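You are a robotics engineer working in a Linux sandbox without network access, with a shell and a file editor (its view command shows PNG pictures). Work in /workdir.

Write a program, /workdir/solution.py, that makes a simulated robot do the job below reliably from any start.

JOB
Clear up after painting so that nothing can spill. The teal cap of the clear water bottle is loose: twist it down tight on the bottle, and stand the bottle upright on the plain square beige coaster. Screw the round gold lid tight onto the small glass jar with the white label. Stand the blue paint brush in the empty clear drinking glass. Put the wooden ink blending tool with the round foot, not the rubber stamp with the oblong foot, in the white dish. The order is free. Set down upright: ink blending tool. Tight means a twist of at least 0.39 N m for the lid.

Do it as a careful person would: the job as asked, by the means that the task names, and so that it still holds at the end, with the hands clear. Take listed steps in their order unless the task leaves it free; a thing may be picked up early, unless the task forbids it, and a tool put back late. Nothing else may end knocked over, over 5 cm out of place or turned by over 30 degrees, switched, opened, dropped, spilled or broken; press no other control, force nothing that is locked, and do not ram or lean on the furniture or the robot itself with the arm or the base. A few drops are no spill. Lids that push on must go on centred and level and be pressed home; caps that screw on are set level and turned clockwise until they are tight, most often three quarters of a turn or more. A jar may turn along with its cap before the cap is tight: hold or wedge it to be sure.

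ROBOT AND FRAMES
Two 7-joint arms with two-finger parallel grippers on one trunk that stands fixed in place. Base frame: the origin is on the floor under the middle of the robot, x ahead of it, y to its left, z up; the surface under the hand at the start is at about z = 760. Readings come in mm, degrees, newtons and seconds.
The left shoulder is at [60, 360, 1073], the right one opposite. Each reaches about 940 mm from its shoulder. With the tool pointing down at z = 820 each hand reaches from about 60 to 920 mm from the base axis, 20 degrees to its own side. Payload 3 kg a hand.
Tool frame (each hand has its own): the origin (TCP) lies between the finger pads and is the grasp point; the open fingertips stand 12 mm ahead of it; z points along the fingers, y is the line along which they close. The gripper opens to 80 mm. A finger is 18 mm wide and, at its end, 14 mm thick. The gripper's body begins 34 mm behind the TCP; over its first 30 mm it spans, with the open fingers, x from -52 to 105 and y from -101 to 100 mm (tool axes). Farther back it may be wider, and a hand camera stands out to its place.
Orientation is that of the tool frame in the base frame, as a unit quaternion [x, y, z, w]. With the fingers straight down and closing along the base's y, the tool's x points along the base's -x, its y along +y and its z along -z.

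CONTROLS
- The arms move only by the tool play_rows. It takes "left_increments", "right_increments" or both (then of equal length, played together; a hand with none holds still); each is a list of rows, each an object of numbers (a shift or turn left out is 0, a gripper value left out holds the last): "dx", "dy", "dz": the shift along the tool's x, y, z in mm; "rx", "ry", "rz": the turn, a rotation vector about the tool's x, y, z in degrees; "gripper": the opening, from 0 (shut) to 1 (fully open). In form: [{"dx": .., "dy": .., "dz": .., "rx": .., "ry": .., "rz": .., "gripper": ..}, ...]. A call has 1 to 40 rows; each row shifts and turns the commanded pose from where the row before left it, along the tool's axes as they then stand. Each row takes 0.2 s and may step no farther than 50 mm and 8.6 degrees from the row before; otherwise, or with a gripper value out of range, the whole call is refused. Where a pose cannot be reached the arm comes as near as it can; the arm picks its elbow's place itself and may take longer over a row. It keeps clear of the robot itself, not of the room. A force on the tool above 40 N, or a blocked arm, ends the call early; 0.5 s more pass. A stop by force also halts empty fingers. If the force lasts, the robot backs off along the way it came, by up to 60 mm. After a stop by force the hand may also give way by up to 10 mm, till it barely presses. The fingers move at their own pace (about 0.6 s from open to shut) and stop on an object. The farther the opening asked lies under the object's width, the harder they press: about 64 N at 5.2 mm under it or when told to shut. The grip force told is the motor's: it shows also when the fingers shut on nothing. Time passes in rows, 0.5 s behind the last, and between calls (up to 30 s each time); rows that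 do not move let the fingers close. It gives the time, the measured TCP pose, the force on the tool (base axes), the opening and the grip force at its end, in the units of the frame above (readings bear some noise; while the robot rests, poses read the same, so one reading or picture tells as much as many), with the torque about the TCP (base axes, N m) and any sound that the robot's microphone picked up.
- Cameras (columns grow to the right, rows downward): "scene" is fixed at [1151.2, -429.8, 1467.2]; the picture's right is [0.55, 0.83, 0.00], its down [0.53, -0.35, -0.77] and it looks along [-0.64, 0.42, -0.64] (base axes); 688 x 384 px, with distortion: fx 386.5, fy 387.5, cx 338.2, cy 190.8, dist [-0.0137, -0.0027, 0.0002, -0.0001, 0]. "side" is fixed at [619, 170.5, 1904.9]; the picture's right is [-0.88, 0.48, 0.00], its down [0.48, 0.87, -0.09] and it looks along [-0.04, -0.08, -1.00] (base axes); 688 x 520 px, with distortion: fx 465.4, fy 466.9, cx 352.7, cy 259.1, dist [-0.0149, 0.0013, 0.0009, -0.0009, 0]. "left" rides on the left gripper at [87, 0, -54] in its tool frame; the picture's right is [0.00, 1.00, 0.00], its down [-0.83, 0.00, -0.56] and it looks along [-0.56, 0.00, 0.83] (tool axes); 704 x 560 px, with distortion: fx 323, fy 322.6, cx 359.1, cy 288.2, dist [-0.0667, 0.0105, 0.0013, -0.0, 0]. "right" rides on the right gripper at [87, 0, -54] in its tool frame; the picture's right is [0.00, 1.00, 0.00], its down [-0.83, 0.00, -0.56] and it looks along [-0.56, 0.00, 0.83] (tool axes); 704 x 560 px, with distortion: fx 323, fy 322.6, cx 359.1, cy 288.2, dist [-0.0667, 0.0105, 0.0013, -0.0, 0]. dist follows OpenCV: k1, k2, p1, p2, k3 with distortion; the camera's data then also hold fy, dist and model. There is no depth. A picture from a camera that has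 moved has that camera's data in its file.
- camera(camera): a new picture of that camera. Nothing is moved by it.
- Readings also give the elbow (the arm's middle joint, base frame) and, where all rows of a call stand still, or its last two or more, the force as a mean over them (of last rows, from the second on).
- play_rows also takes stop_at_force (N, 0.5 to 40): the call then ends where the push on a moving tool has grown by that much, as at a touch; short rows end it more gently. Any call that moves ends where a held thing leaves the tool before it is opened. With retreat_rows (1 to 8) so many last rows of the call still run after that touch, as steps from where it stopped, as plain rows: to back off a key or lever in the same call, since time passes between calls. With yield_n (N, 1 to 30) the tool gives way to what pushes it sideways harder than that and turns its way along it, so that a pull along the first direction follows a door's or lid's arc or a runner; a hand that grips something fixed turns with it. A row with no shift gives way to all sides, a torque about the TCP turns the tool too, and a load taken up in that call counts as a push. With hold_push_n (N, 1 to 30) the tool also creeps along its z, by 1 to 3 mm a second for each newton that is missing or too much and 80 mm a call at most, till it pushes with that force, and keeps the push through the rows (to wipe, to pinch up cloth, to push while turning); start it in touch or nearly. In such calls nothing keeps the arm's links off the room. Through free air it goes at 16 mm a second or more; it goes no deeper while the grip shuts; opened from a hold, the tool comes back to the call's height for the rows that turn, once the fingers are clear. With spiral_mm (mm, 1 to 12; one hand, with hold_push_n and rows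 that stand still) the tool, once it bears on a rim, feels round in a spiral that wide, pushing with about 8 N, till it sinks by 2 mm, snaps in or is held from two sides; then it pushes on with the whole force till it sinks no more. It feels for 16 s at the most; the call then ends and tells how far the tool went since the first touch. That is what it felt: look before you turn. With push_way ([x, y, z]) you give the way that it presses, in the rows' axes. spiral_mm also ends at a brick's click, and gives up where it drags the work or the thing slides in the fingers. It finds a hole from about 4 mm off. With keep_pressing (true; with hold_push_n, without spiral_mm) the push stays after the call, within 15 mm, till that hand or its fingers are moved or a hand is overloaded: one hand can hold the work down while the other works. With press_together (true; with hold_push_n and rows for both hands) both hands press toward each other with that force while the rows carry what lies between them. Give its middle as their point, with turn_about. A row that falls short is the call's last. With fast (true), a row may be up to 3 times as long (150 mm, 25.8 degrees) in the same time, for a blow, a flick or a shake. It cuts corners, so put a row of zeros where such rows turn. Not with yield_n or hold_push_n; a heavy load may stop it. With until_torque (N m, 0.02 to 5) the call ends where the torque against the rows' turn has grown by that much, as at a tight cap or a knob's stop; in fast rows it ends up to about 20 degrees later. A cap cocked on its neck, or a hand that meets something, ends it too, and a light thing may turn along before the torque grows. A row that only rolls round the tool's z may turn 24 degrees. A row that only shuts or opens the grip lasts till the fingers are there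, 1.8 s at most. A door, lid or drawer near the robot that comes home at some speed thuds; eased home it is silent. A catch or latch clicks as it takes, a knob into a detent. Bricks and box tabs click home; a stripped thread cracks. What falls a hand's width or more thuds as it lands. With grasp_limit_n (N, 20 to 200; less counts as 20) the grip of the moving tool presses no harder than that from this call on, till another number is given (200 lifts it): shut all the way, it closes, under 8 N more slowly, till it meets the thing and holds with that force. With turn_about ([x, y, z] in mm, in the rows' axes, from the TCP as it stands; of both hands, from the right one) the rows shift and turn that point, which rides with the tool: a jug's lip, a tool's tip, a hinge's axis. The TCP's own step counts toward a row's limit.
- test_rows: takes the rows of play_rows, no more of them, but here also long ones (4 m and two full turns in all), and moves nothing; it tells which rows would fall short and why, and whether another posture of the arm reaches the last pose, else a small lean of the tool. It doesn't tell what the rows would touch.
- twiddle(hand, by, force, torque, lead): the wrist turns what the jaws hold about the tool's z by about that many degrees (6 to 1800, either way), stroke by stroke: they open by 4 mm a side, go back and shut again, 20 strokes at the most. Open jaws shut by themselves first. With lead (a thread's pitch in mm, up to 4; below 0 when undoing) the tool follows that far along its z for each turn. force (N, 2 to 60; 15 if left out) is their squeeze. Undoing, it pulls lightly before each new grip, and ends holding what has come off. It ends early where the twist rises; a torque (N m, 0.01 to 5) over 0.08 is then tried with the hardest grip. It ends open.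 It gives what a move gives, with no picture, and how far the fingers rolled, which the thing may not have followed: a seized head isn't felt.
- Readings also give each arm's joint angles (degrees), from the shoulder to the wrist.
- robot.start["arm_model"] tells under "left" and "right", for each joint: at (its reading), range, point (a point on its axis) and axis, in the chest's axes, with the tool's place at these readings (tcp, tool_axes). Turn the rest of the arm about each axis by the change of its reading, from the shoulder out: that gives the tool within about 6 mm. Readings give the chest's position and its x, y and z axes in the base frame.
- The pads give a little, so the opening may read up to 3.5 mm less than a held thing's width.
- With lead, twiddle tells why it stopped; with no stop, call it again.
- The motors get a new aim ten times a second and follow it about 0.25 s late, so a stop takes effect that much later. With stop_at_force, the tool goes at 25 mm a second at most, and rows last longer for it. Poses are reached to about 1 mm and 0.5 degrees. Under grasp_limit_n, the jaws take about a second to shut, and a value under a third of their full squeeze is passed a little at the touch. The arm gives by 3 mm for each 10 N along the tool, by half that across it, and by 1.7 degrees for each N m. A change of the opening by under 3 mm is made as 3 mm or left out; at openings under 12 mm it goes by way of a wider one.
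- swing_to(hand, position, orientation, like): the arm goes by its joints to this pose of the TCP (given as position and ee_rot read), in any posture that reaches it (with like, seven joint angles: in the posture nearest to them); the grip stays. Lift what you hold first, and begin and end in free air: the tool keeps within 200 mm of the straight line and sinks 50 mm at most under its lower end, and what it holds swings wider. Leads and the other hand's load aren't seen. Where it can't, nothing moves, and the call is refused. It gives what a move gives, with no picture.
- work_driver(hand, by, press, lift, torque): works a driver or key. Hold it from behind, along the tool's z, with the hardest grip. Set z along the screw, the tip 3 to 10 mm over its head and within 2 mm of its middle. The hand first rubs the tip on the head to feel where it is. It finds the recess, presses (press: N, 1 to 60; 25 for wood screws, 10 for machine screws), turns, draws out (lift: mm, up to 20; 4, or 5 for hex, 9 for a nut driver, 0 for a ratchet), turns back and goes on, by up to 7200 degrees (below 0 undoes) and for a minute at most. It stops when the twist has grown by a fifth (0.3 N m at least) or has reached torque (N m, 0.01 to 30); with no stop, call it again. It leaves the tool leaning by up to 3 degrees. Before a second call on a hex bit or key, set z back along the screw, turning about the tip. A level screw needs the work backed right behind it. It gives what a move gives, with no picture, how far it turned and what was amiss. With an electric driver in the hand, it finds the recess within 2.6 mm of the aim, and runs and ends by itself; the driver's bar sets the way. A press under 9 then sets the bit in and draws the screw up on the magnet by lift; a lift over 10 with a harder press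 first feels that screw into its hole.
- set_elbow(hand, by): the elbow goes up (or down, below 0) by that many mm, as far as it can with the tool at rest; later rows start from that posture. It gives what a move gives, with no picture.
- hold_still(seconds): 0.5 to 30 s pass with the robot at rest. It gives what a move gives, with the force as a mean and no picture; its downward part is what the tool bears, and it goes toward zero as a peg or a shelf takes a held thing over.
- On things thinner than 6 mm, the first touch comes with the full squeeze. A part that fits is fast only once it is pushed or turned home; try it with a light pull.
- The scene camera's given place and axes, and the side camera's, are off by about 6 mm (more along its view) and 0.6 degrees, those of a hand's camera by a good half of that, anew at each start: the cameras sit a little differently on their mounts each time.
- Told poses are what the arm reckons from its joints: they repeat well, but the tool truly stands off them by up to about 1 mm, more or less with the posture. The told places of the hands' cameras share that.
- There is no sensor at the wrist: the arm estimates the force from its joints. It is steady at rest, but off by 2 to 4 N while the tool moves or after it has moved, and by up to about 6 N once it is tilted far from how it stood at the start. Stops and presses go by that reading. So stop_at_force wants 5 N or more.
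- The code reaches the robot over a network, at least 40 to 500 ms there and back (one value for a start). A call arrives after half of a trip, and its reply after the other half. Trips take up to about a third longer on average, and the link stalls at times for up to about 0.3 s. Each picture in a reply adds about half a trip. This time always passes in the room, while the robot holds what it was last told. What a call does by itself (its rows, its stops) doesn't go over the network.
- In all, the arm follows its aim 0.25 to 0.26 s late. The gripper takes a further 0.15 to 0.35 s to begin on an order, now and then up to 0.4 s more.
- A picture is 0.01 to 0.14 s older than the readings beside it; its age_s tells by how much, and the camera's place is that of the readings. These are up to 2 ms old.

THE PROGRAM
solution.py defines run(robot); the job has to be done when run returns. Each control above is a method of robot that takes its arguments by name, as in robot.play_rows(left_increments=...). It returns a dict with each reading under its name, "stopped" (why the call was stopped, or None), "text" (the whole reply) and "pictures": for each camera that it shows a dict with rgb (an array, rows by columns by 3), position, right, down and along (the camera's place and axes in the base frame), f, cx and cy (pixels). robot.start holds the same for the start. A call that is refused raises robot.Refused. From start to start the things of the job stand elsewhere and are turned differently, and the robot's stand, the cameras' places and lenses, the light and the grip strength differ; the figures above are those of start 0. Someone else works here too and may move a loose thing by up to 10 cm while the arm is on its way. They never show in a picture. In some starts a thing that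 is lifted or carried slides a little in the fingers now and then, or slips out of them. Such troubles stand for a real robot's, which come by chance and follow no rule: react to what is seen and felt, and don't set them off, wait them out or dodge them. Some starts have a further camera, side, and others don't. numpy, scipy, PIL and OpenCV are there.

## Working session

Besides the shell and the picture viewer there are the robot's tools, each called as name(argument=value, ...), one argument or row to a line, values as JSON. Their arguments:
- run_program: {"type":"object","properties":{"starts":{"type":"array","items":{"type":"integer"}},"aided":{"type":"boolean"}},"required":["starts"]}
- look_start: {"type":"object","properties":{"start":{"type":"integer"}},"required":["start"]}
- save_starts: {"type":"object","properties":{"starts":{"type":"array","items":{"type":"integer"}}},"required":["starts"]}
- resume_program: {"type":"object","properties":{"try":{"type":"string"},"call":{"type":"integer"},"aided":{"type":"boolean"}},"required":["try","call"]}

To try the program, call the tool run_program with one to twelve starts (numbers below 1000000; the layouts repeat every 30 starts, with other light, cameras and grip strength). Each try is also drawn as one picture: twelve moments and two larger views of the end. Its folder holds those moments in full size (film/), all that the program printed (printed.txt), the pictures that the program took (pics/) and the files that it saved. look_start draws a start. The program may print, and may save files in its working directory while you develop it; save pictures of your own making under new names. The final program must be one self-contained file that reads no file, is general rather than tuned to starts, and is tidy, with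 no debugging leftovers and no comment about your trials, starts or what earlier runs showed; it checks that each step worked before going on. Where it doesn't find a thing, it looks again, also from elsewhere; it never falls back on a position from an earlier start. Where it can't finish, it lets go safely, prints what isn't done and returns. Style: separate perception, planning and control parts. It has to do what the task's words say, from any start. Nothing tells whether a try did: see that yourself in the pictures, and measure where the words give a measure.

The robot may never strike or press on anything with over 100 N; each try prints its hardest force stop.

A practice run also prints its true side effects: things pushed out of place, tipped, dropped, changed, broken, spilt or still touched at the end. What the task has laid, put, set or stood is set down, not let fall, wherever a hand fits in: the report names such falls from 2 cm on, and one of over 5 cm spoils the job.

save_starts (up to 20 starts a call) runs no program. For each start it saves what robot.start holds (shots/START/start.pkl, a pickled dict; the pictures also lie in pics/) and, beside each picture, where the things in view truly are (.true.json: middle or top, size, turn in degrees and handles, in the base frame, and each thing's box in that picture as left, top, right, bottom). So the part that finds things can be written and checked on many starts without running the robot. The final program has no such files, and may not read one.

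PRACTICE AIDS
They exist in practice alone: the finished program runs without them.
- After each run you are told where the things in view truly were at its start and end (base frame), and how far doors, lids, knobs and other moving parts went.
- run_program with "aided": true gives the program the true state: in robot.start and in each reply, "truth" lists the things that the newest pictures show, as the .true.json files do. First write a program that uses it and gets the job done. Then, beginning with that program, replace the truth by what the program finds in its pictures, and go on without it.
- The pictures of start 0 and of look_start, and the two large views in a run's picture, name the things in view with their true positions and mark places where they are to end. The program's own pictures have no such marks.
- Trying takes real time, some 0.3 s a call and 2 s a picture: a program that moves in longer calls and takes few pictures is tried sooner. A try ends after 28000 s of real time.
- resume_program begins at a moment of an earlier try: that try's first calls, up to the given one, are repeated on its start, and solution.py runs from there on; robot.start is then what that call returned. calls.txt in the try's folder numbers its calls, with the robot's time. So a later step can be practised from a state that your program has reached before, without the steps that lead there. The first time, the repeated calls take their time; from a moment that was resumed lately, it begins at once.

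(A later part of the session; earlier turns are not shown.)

run_program(
  starts=[253,254,255,256,257,258,259,260,261,262],
)

```text
start 253: the program ran to its end; ended at 599 s after 230 calls; force stops 0; side effects: none; picture: runs/041_start253/film.png
truly, at the start (base frame, mm): water bottle middle [714.0, -182.0, 844.0], turned 7.0 degrees; chipboard blank middle [623.0, -62.0, 762.0], turned -52.0 degrees; clip jar middle [510.0, -36.0, 804.0], turned -157.0 degrees; paint brush middle [699.0, -384.0, 764.0], turned -33.0 degrees; water jar top [601.0, 42.0, 769.0], turned -2.0 degrees; ink blending tool middle [738.0, -42.0, 795.0], turned -63.0 degrees; sponge dish middle [546.0, 369.0, 776.0], turned 54.0 degrees; lid middle [714.0, -182.0, 926.0], turned 7.0 degrees; brush water glass middle [601.0, 42.0, 810.0], turned -2.0 degrees; lid middle [570.0, -270.0, 767.0], turned -90.0 degrees; ink pad lid middle [790.0, 170.0, 776.0], turned -90.0 degrees; ink pad lid middle [790.0, 60.0, 776.0], turned -90.0 degrees; ink pad middle [790.0, 170.0, 768.0], turned -90.0 degrees; ink pad middle [790.0, 60.0, 768.0], turned -90.0 degrees
truly, at the end (base frame, mm): water bottle middle [623.0, -58.0, 848.0], turned -7.0 degrees; chipboard blank middle [623.0, -62.0, 762.0], turned -52.0 degrees; clip jar middle [512.0, -37.0, 804.0], turned -164.0 degrees; paint brush middle [610.0, 19.0, 857.0], turned 108.0 degrees; water jar top [601.0, 42.0, 769.0], turned -2.0 degrees; ink blending tool middle [546.0, 369.0, 799.0], turned -63.0 degrees; sponge dish middle [546.0, 369.0, 776.0], turned 54.0 degrees; lid middle [623.0, -58.0, 927.0], turned 83.0 degrees; lid middle [512.0, -37.0, 844.0], turned 19.0 degrees; brush water glass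 middle [601.0, 42.0, 810.0], turned -2.0 degrees; rubber stamp middle [790.0, -40.0, 792.0], turned -90.0 degrees; label print button middle [862.0, 440.0, 822.0], slid to -0.0 (shut 0.0, open 2.0); sponge middle [745.0, 345.0, 776.0]; ink pad lid middle [790.0, 60.0, 776.0], turned -90.0 degrees; ink pad middle [790.0, 60.0, 768.0], turned -90.0 degrees; label printer middle [868.0, 440.0, 790.0], turned -90.0 degrees
truly, parts that move: label print button slides from 0 (shut) to 2 (open) mm: -0 at the start, -0 to -0 on the way, -0 at the end; stapler arm turns from 0 (shut) to 9 (open) degrees: -0 at the start, -0 to -0 on the way, -0 at the end; hutch drawer slides from 0 (shut) to 164 (open) mm: 0 at the start, 0 to 0 on the way, 0 at the end
The cap of the bottle took a twist of 1.21 N m.
The cap of the closed jar took a twist of 1.51 N m.
The job is done.

start 254: the program ran to its end; ended at 703 s after 303 calls; force stops 0; side effects: none; picture: runs/041_start254/film.png
truly, at the start (base frame, mm): water bottle middle [625.0, 56.0, 844.0], turned 9.0 degrees; chipboard blank middle [521.0, 78.0, 762.0], turned 103.0 degrees; clip jar middle [692.0, -159.0, 804.0], turned 115.0 degrees; paint brush middle [696.0, -327.0, 764.0], turned -61.0 degrees; water jar top [675.0, 278.0, 769.0], turned 139.0 degrees; ink blending tool middle [500.0, -270.0, 795.0], turned 100.0 degrees; sponge dish middle [505.0, 385.0, 776.0], turned 157.0 degrees; lid middle [625.0, 56.0, 926.0], turned 9.0 degrees; brush water glass middle [675.0, 278.0, 810.0], turned 139.0 degrees; lid middle [570.0, -220.0, 767.0], turned -90.0 degrees; ink pad lid middle [790.0, 220.0, 776.0], turned -90.0 degrees; ink pad lid middle [790.0, 110.0, 776.0], turned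 -90.0 degrees
truly, at the end (base frame, mm): water bottle middle [520.0, 75.0, 848.0], turned 6.0 degrees; chipboard blank middle [521.0, 78.0, 762.0], turned 103.0 degrees; clip jar middle [694.0, -157.0, 804.0], turned 105.0 degrees; paint brush middle [675.0, 253.0, 856.0], turned 88.0 degrees; water jar top [675.0, 278.0, 769.0], turned 139.0 degrees; ink blending tool middle [504.0, 384.0, 799.0], turned 99.0 degrees; sponge dish middle [505.0, 385.0, 776.0], turned 157.0 degrees; lid middle [520.0, 75.0, 927.0], turned 96.0 degrees; lid middle [694.0, -157.0, 844.0], turned 102.0 degrees; sponge middle [745.0, 395.0, 776.0]; brush water glass middle [675.0, 278.0, 810.0], turned 139.0 degrees; rubber stamp middle [790.0, 10.0, 792.0], turned -90.0 degrees; label print button middle [862.0, 490.0, 822.0], slid to -0.0 (shut 0.0, open 2.0); ink pad lid middle [790.0, 110.0, 776.0], turned -90.0 degrees; ink pad middle [790.0, 110.0, 768.0], turned -90.0 degrees; spray bottle trigger middle [1025.0, 526.0, 985.0], turned to -0.0 degrees (shut 0.0, open 20.0)
truly, parts that move: label print button slides from 0 (shut) to 2 (open) mm: -0 at the start, -0 to -0 on the way, -0 at the end; spray bottle trigger turns from 0 (shut) to 20 (open) degrees: -0 at the start, -0 to -0 on the way, -0 at the end; top desk drawer slides from 0 (shut) to 400 (open) mm: 0 at the start, 0 to 0 on the way, 0 at the end; hutch drawer slides from 0 (shut) to 164 (open) mm: 0 at the start, 0 to 0 on the way, 0 at the end
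The cap of the bottle took a twist of 1.44 N m.
The cap of the closed jar took a twist of 1.33 N m.
Looking again, because there is no room for the hand at the glass.
Looking again, because there is no room for the hand at the glass.
The job is done.

start 255: the program ran to its end; ended at 480 s after 205 calls; force stops 0; side effects: none; picture: runs/041_start255/film.png
truly, at the start (base frame, mm): water bottle middle [617.0, 62.0, 844.0], turned 46.0 degrees; chipboard blank middle [435.0, 212.0, 762.0], turned 1.0 degrees; clip jar middle [643.0, -223.0, 804.0], turned -176.0 degrees; paint brush middle [784.0, -12.0, 764.0], turned 5.0 degrees; water jar top [621.0, 230.0, 769.0], turned -77.0 degrees; ink blending tool middle [519.0, 103.0, 795.0], turned 180.0 degrees; sponge dish middle [492.0, 564.0, 776.0], turned -99.0 degrees; lid middle [617.0, 62.0, 926.0], turned 46.0 degrees; lid middle [520.0, -170.0, 767.0], turned -90.0 degrees; brush water glass middle [621.0, 230.0, 810.0], turned -77.0 degrees; rubber stamp middle [740.0, 60.0, 792.0], turned -90.0 degrees; chipboard divider middle [815.0, -194.0, 761.0], turned -90.0 degrees
truly, at the end (base frame, mm): water bottle middle [438.0, 206.0, 848.0], turned 29.0 degrees; chipboard blank middle [435.0, 212.0, 762.0], turned 1.0 degrees; clip jar middle [646.0, -223.0, 804.0], turned -177.0 degrees; paint brush middle [607.0, 210.0, 857.0], turned 54.0 degrees; water jar top [621.0, 230.0, 769.0], turned -77.0 degrees; ink blending tool middle [490.0, 563.0, 799.0], turned -180.0 degrees; sponge dish middle [492.0, 564.0, 776.0], turned -99.0 degrees; lid middle [646.0, -223.0, 844.0], turned 90.0 degrees; sponge middle [695.0, 445.0, 776.0]; label print button middle [812.0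, 540.0, 822.0], slid to -0.0 (shut 0.0, open 2.0); lid middle [438.0, 206.0, 927.0], turned 119.0 degrees; rubber stamp middle [740.0, 60.0, 792.0], turned -90.0 degrees; spray bottle trigger middle [975.0, 577.0, 985.0], turned to -0.0 degrees (shut 0.0, open 20.0); brush water glass middle [621.0, 230.0, 810.0], turned -77.0 degrees; label printer middle [818.0, 540.0, 790.0], turned -90.0 degrees; chipboard divider middle [815.0, -84.0, 761.0], turned -88.0 degrees
truly, parts that move: label print button slides from 0 (shut) to 2 (open) mm: -0 at the start, -0 to -0 on the way, -0 at the end; spray bottle trigger turns from 0 (shut) to 20 (open) degrees: -0 at the start, -0 to -0 on the way, -0 at the end; hutch drawer slides from 0 (shut) to 164 (open) mm: 0 at the start, 0 to 0 on the way, 0 at the end; stapler arm turns from 0 (shut) to 9 (open) degrees: -0 at the start, -0 to -0 on the way, -0 at the end
The cap of the bottle took a twist of 1.02 N m.
The cap of the closed jar took a twist of 1.30 N m.
The job is done.

start 256: the program ran to its end; ended at 603 s after 227 calls; force stops 0; side effects: none; picture: runs/041_start256/film.png
truly, at the start (base frame, mm): water bottle middle [636.0, 8.0, 844.0], turned -146.0 degrees; chipboard blank middle [632.0, 133.0, 762.0], turned 84.0 degrees; clip jar middle [627.0, -408.0, 804.0], turned 119.0 degrees; paint brush middle [691.0, -175.0, 764.0], turned 106.0 degrees; water jar top [508.0, 204.0, 769.0], turned 99.0 degrees; ink blending tool middle [584.0, -132.0, 795.0], turned -128.0 degrees; sponge dish middle [529.0, 470.0, 776.0], turned -49.0 degrees; lid middle [636.0, 8.0, 926.0], turned -146.0 degrees; brush water glass middle [508.0, 204.0, 810.0], turned 99.0 degrees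; ink pad lid middle [790.0, 170.0, 776.0], turned -90.0 degrees; sponge middle [745.0, 345.0, 776.0]; ink pad middle [790.0, 170.0, 768.0], turned -90.0 degrees; ink pad lid middle [790.0, 60.0, 776.0], turned -90.0 degrees; ink pad middle [790.0, 60.0, 768.0], turned -90.0 degrees; lid middle [570.0, -270.0, 767.0], turned -90.0 degrees; rubber stamp middle [790.0, -40.0, 792.0], turned -90.0 degrees
truly, at the end (base frame, mm): water bottle middle [633.0, 131.0, 848.0], turned -153.0 degrees; chipboard blank middle [632.0, 133.0, 762.0], turned 84.0 degrees; clip jar middle [630.0, -407.0, 804.0], turned 115.0 degrees; paint brush middle [514.0, 228.0, 857.0], turned -107.0 degrees; water jar top [508.0, 204.0, 769.0], turned 99.0 degrees; ink blending tool middle [527.0, 470.0, 799.0], turned -128.0 degrees; sponge dish middle [529.0, 470.0, 776.0], turned -49.0 degrees; lid middle [633.0, 131.0, 927.0], turned -63.0 degrees; rubber stamp middle [790.0, -40.0, 792.0], turned -90.0 degrees; label print button middle [862.0, 440.0, 822.0], slid to -0.0 (shut 0.0, open 2.0); sponge middle [745.0, 345.0, 776.0]; ink pad lid middle [790.0, 60.0, 776.0], turned -90.0 degrees; ink pad middle [790.0, 60.0, 768.0], turned -90.0 degrees; spray bottle trigger middle [1025.0, 477.0, 985.0], turned to -0.0 degrees (shut 0.0, open 20.0); label printer middle [868.0, 440.0, 790.0], turned -90.0 degrees; brush water glass middle [508.0, 204.0, 810.0], turned 99.0 degrees
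truly, parts that move: label print button slides from 0 (shut) to 2 (open) mm: -0 at the start, -0 to -0 on the way, -0 at the end; spray bottle trigger turns from 0 (shut) to 20 (open) degrees: -0 at the start, -0 to -0 on the way, -0 at the end; top desk drawer slides from 0 (shut) to 400 (open) mm: 0 at the start, 0 to 0 on the way, 0 at the end; stapler arm turns from 0 (shut) to 9 (open) degrees: -0 at the start, -0 to -0 on the way, -0 at the end
The cap of the bottle took a twist of 0.99 N m.
The cap of the closed jar took a twist of 1.61 N m.
The job is done.

start 257: the program ran to its end; ended at 537 s after 227 calls; force stops 0; side effects: none; picture: runs/041_start257/film.png
truly, at the start (base frame, mm): water bottle middle [666.0, 12.0, 844.0], turned -124.0 degrees; chipboard blank middle [604.0, 125.0, 762.0], turned 10.0 degrees; clip jar middle [666.0, -354.0, 804.0], turned 48.0 degrees; paint brush middle [603.0, -115.0, 764.0], turned 5.0 degrees; water jar top [493.0, 238.0, 769.0], turned 166.0 degrees; ink blending tool middle [557.0, -12.0, 795.0], turned -180.0 degrees; sponge dish middle [527.0, 392.0, 776.0], turned -108.0 degrees; lid middle [666.0, 12.0, 926.0], turned -124.0 degrees; brush water glass middle [493.0, 238.0, 810.0], turned 166.0 degrees; lid middle [570.0, -220.0, 767.0], turned -90.0 degrees; ink pad lid middle [790.0, 110.0, 776.0], turned -90.0 degrees; ink pad lid middle [790.0, 220.0, 776.0], turned -90.0 degrees; ink pad middle [790.0, 110.0, 768.0], turned -90.0 degrees; ink pad middle [790.0, 220.0, 768.0], turned -90.0 degrees; rubber stamp middle [790.0, 10.0, 792.0], turned -90.0 degrees
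truly, at the end (base frame, mm): water bottle middle [605.0, 123.0, 848.0], turned -135.0 degrees; chipboard blank middle [604.0, 125.0, 762.0], turned 10.0 degrees; clip jar middle [667.0, -352.0, 804.0], turned 49.0 degrees; paint brush middle [473.0, 224.0, 856.0], turned 35.0 degrees; water jar top [493.0, 238.0, 769.0], turned 166.0 degrees; ink blending tool middle [526.0, 391.0, 799.0], turned -179.0 degrees; sponge dish middle [527.0, 392.0, 776.0], turned -108.0 degrees; lid middle [605.0, 123.0, 927.0], turned -45.0 degrees; sponge middle [745.0, 395.0, 776.0]; rubber stamp middle [790.0, 10.0, 792.0], turned -90.0 degrees; label print button middle [862.0, 490.0, 822.0], slid to -0.0 (shut 0.0, open 2.0); ink pad lid middle [790.0, 110.0, 776.0], turned -90.0 degrees; brush water glass middle [493.0, 238.0, 810.0], turned 166.0 degrees; lid middle [667.0, -352.0, 844.0], turned 82.0 degrees; ink pad middle [790.0, 110.0, 768.0], turned -90.0 degrees; spray bottle trigger middle [1025.0, 527.0, 985.0], turned to -0.0 degrees (shut 0.0, open 20.0)
truly, parts that move: label print button slides from 0 (shut) to 2 (open) mm: -0 at the start, -0 to -0 on the way, -0 at the end; spray bottle trigger turns from 0 (shut) to 20 (open) degrees: -0 at the start, -0 to -0 on the way, -0 at the end; hutch drawer slides from 0 (shut) to 164 (open) mm: 0 at the start, 0 to 0 on the way, 0 at the end
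The cap of the bottle took a twist of 1.30 N m.
The cap of the closed jar took a twist of 1.17 N m.
The job is done.

start 258: the program ran to its end; ended at 488 s after 210 calls; force stops 0; side effects: none; picture: runs/041_start258/film.png
truly, at the start (base frame, mm): water bottle middle [584.0, 66.0, 844.0], turned 23.0 degrees; chipboard blank middle [636.0, 238.0, 762.0], turned -167.0 degrees; clip jar middle [491.0, -264.0, 804.0], turned 118.0 degrees; paint brush middle [662.0, -89.0, 764.0], turned 13.0 degrees; water jar top [585.0, 387.0, 769.0], turned -41.0 degrees; ink blending tool middle [589.0, -3.0, 795.0], turned -8.0 degrees; sponge dish middle [549.0, 564.0, 776.0], turned 122.0 degrees; lid middle [584.0, 66.0, 926.0], turned 23.0 degrees; brush water glass middle [585.0, 387.0, 810.0], turned -41.0 degrees; lid middle [570.0, -170.0, 767.0], turned -90.0 degrees; ink pad lid middle [790.0, 270.0, 776.0], turned -90.0 degrees; ink pad lid middle [790.0, 160.0, 776.0], turned -90.0 degrees; ink pad middle [790.0, 270.0, 768.0], turned -90.0 degrees; ink pad middle [790.0, 160.0, 768.0], turned -90.0 degrees
truly, at the end (base frame, mm): water bottle middle [636.0, 234.0, 848.0], turned 14.0 degrees; chipboard blank middle [636.0, 238.0, 762.0], turned -167.0 degrees; clip jar middle [492.0, -263.0, 804.0], turned 104.0 degrees; paint brush middle [572.0, 366.0, 856.0], turned 59.0 degrees; water jar top [585.0, 387.0, 769.0], turned -41.0 degrees; ink blending tool middle [548.0, 564.0, 799.0], turned -8.0 degrees; sponge dish middle [549.0, 564.0, 776.0], turned 122.0 degrees; lid middle [636.0, 234.0, 927.0], turned 104.0 degrees; brush water glass middle [585.0, 387.0, 810.0], turned -41.0 degrees; sponge middle [745.0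, 445.0, 776.0]; lid middle [492.0, -263.0, 844.0], turned 157.0 degrees; label print button middle [862.0, 540.0, 822.0], slid to -0.0 (shut 0.0, open 2.0); rubber stamp middle [790.0, 60.0, 792.0], turned -90.0 degrees; ink pad lid middle [790.0, 270.0, 776.0], turned -90.0 degrees; ink pad lid middle [790.0, 160.0, 776.0], turned -90.0 degrees; label printer middle [868.0, 540.0, 790.0], turned -90.0 degrees
truly, parts that move: label print button slides from 0 (shut) to 2 (open) mm: -0 at the start, -0 to -0 on the way, -0 at the end
The cap of the bottle took a twist of 0.77 N m.
The cap of the closed jar took a twist of 1.53 N m.
The job is done.

start 259: the program ran to its end; ended at 508 s after 204 calls; force stops 0; side effects: none; picture: runs/041_start259/film.png
truly, at the start (base frame, mm): water bottle middle [730.0, 7.0, 844.0], turned -59.0 degrees; chipboard blank middle [578.0, 31.0, 762.0], turned 26.0 degrees; clip jar middle [538.0, -264.0, 804.0], turned -118.0 degrees; paint brush middle [748.0, -319.0, 764.0], turned 108.0 degrees; water jar top [709.0, -118.0, 769.0], turned -80.0 degrees; ink blending tool middle [574.0, -54.0, 795.0], turned 5.0 degrees; sponge dish middle [661.0, 473.0, 776.0], turned -170.0 degrees; lid middle [620.0, -270.0, 767.0], turned -90.0 degrees; lid middle [730.0, 7.0, 926.0], turned -59.0 degrees; brush water glass middle [709.0, -118.0, 810.0], turned -80.0 degrees
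truly, at the end (base frame, mm): water bottle middle [581.0, 30.0, 848.0], turned -75.0 degrees; chipboard blank middle [578.0, 31.0, 762.0], turned 26.0 degrees; clip jar middle [540.0, -263.0, 804.0], turned -119.0 degrees; paint brush middle [717.0, -94.0, 857.0], turned -104.0 degrees; water jar top [709.0, -118.0, 769.0], turned -80.0 degrees; ink blending tool middle [660.0, 472.0, 799.0], turned 6.0 degrees; sponge dish middle [661.0, 473.0, 776.0], turned -170.0 degrees; lid middle [581.0, 30.0, 927.0], turned 15.0 degrees; brush water glass middle [709.0, -118.0, 810.0], turned -80.0 degrees; lid middle [540.0, -263.0, 844.0], turned 130.0 degrees; sponge middle [795.0, 345.0, 776.0]; rubber stamp middle [840.0, -40.0, 792.0], turned -90.0 degrees; label print button middle [912.0, 440.0, 822.0], slid to -0.0 (shut 0.0, open 2.0); ink pad lid middle [840.0, 60.0, 776.0], turned -90.0 degrees; ink pad middle [840.0, 60.0, 768.0], turned -90.0 degrees
truly, parts that move: label print button slides from 0 (shut) to 2 (open) mm: -0 at the start, -0 to -0 on the way, -0 at the end; hutch drawer slides from 0 (shut) to 164 (open) mm: 0 at the start, 0 to 0 on the way, 0 at the end
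The cap of the bottle took a twist of 1.05 N m.
The cap of the closed jar took a twist of 1.29 N m.
The job is done.

start 260: the program ran to its end; ended at 514 s after 206 calls; force stops 0; side effects: none; picture: runs/041_start260/film.png
truly, at the start (base frame, mm): water bottle middle [662.0, 6.0, 844.0], turned -16.0 degrees; chipboard blank middle [589.0, 190.0, 762.0], turned -8.0 degrees; clip jar middle [575.0, -352.0, 804.0], turned 15.0 degrees; paint brush middle [711.0, -302.0, 764.0], turned -117.0 degrees; water jar top [744.0, 190.0, 769.0], turned -46.0 degrees; ink blending tool middle [713.0, -141.0, 795.0], turned -82.0 degrees; sponge dish middle [617.0, 352.0, 776.0], turned -106.0 degrees; lid middle [662.0, 6.0, 926.0], turned -16.0 degrees; brush water glass middle [744.0, 190.0, 810.0], turned -46.0 degrees; sponge middle [795.0, 345.0, 776.0]; ink pad lid middle [840.0, 170.0, 776.0], turned -90.0 degrees; ink pad middle [840.0, 170.0, 768.0], turned -90.0 degrees; lid middle [620.0, -270.0, 767.0], turned -90.0 degrees; label print button middle [912.0, 440.0, 822.0], slid to -0.0 (shut 0.0, open 2.0); ink pad lid middle [840.0, 60.0, 776.0], turned -90.0 degrees; ink pad middle [840.0, 60.0, 768.0], turned -90.0 degrees
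truly, at the end (base frame, mm): water bottle middle [589.0, 188.0, 848.0], turned -17.0 degrees; chipboard blank middle [589.0, 190.0, 762.0], turned -8.0 degrees; clip jar middle [575.0, -350.0, 804.0], turned 8.0 degrees; paint brush middle [754.0, 213.0, 857.0], turned -111.0 degrees; water jar top [744.0, 190.0, 769.0], turned -46.0 degrees; ink blending tool middle [614.0, 352.0, 799.0], turned -82.0 degrees; sponge dish middle [617.0, 352.0, 776.0], turned -106.0 degrees; lid middle [589.0, 188.0, 927.0], turned 73.0 degrees; sponge middle [795.0, 345.0, 776.0]; rubber stamp middle [840.0, -40.0, 792.0], turned -90.0 degrees; label print button middle [912.0, 440.0, 822.0], slid to -0.0 (shut 0.0, open 2.0); brush water glass middle [744.0, 190.0, 810.0], turned -46.0 degrees; ink pad lid middle [840.0, 60.0, 776.0], turned -90.0 degrees; lid middle [575.0, -350.0, 844.0], turned 53.0 degrees; ink pad middle [840.0, 60.0, 768.0], turned -90.0 degrees
truly, parts that move: label print button slides from 0 (shut) to 2 (open) mm: -0 at the start, -0 to -0 on the way, -0 at the end; stapler arm turns from 0 (shut) to 9 (open) degrees: -0 at the start, -0 to -0 on the way, -0 at the end
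The cap of the bottle took a twist of 1.27 N m.
The cap of the closed jar took a twist of 1.23 N m.
The job is done.

start 261: the program ran to its end; ended at 583 s after 238 calls; force stops 0; side effects: none; picture: runs/041_start261/film.png
truly, at the start (base frame, mm): water bottle middle [719.0, 61.0, 844.0], turned 171.0 degrees; chipboard blank middle [593.0, 65.0, 762.0], turned 106.0 degrees; clip jar middle [633.0, -48.0, 804.0], turned 155.0 degrees; paint brush middle [611.0, -329.0, 764.0], turned 46.0 degrees; water jar top [662.0, 184.0, 769.0], turned 24.0 degrees; ink blending tool middle [665.0, -170.0, 795.0], turned -9.0 degrees; sponge dish middle [603.0, 412.0, 776.0], turned -49.0 degrees; lid middle [570.0, -170.0, 767.0], turned -90.0 degrees; lid middle [719.0, 61.0, 926.0], turned 171.0 degrees; brush water glass middle [662.0, 184.0, 810.0], turned 24.0 degrees; ink pad lid middle [790.0, 270.0, 776.0], turned -90.0 degrees; ink pad middle [790.0, 270.0, 768.0], turned -90.0 degrees; sponge middle [745.0, 445.0, 776.0]; chipboard divider middle [865.0, -194.0, 761.0], turned -90.0 degrees; ink pad lid middle [790.0, 160.0, 776.0], turned -90.0 degrees; washi tape roll middle [800.0, -420.0, 767.0], turned -90.0 degrees
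truly, at the end (base frame, mm): water bottle middle [593.0, 67.0, 848.0], turned 165.0 degrees; chipboard blank middle [593.0, 65.0, 762.0], turned 106.0 degrees; clip jar middle [634.0, -46.0, 804.0], turned 146.0 degrees; paint brush middle [684.0, 172.0, 856.0], turned 150.0 degrees; water jar top [662.0, 184.0, 769.0], turned 24.0 degrees; ink blending tool middle [601.0, 413.0, 799.0], turned -9.0 degrees; sponge dish middle [603.0, 412.0, 776.0], turned -49.0 degrees; lid middle [593.0, 67.0, 927.0], turned -103.0 degrees; lid middle [634.0, -46.0, 844.0], turned 137.0 degrees; sponge middle [745.0, 445.0, 776.0]; label print button middle [862.0, 540.0, 822.0], slid to -0.0 (shut 0.0, open 2.0); rubber stamp middle [790.0, 60.0, 792.0], turned -90.0 degrees; brush water glass middle [662.0, 184.0, 810.0], turned 24.0 degrees; ink pad lid middle [790.0, 270.0, 776.0], turned -90.0 degrees; label printer middle [868.0, 540.0, 790.0], turned -90.0 degrees; ink pad lid middle [790.0, 160.0, 776.0], turned -90.0 degrees
truly, parts that move: label print button slides from 0 (shut) to 2 (open) mm: -0 at the start, -0 to -0 on the way, -0 at the end
The cap of the bottle took a twist of 0.82 N m.
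The cap of the closed jar took a twist of 1.56 N m.
The job is done.

start 262: the program ran to its end; ended at 491 s after 201 calls; force stops 0; side effects: none; picture: runs/041_start262/film.png
truly, at the start (base frame, mm): water bottle middle [519.0, 54.0, 844.0], turned 87.0 degrees; chipboard blank middle [525.0, 152.0, 762.0], turned 93.0 degrees; clip jar middle [596.0, -148.0, 804.0], turned 5.0 degrees; paint brush middle [701.0, -69.0, 764.0], turned -100.0 degrees; water jar top [675.0, 202.0, 769.0], turned 141.0 degrees; ink blending tool middle [469.0, -215.0, 795.0], turned -177.0 degrees; sponge dish middle [515.0, 338.0, 776.0], turned 109.0 degrees; lid middle [519.0, 54.0, 926.0], turned 87.0 degrees; brush water glass middle [675.0, 202.0, 810.0], turned 141.0 degrees; sponge middle [745.0, 395.0, 776.0]; lid middle [570.0, -220.0, 767.0], turned -90.0 degrees; ink pad lid middle [790.0, 220.0, 776.0], turned -90.0 degrees; ink pad middle [790.0, 220.0, 768.0], turned -90.0 degrees; label print button middle [862.0, 490.0, 822.0], slid to -0.0 (shut 0.0, open 2.0); ink pad lid middle [790.0, 110.0, 776.0], turned -90.0 degrees; ink pad middle [790.0, 110.0, 768.0], turned -90.0 degrees
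truly, at the end (base frame, mm): water bottle middle [526.0, 159.0, 848.0], turned 84.0 degrees; chipboard blank middle [525.0, 152.0, 762.0], turned 93.0 degrees; clip jar middle [595.0, -145.0, 804.0], turned -3.0 degrees; paint brush middle [675.0, 177.0, 857.0], turned 92.0 degrees; water jar top [675.0, 202.0, 769.0], turned 141.0 degrees; ink blending tool middle [515.0, 339.0, 799.0], turned -177.0 degrees; sponge dish middle [515.0, 338.0, 776.0], turned 109.0 degrees; lid middle [526.0, 159.0, 927.0], turned 174.0 degrees; lid middle [595.0, -145.0, 844.0], turned 163.0 degrees; sponge middle [745.0, 395.0, 776.0]; rubber stamp middle [790.0, 10.0, 792.0], turned -90.0 degrees; label print button middle [862.0, 490.0, 822.0], slid to -0.0 (shut 0.0, open 2.0); brush water glass middle [675.0, 202.0, 810.0], turned 141.0 degrees; ink pad lid middle [790.0, 110.0, 776.0], turned -90.0 degrees; ink pad middle [790.0, 110.0, 768.0], turned -90.0 degrees; spray bottle trigger middle [1025.0, 526.0, 985.0], turned to -0.0 degrees (shut 0.0, open 20.0)
truly, parts that move: label print button slides from 0 (shut) to 2 (open) mm: -0 at the start, -0 to -0 on the way, -0 at the end; spray bottle trigger turns from 0 (shut) to 20 (open) degrees: -0 at the start, -0 to -0 on the way, -0 at the end; top desk drawer slides from 0 (shut) to 400 (open) mm: 0 at the start, 0 to 0 on the way, 0 at the end
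The cap of the bottle took a twist of 1.40 N m.
The cap of the closed jar took a twist of 1.01 N m.
The job is done.
```

```bash
cd /workdir && cmp solution.py dev/solution_v041.py && echo same && wc -l solution.py && ls runs | tail -12 && cat runs/041_start254/printed.txt
```

```text
same
1735 solution.py
040_start252
040_start272
041_start253
041_start254
041_start255
041_start256
041_start257
041_start258
041_start259
041_start260
041_start261
041_start262
The cap of the bottle took a twist of 1.44 N m.
The cap of the closed jar took a twist of 1.33 N m.
Looking again, because there is no room for the hand at the glass.
Looking again, because there is no room for the hand at the glass.
The job is done.
```

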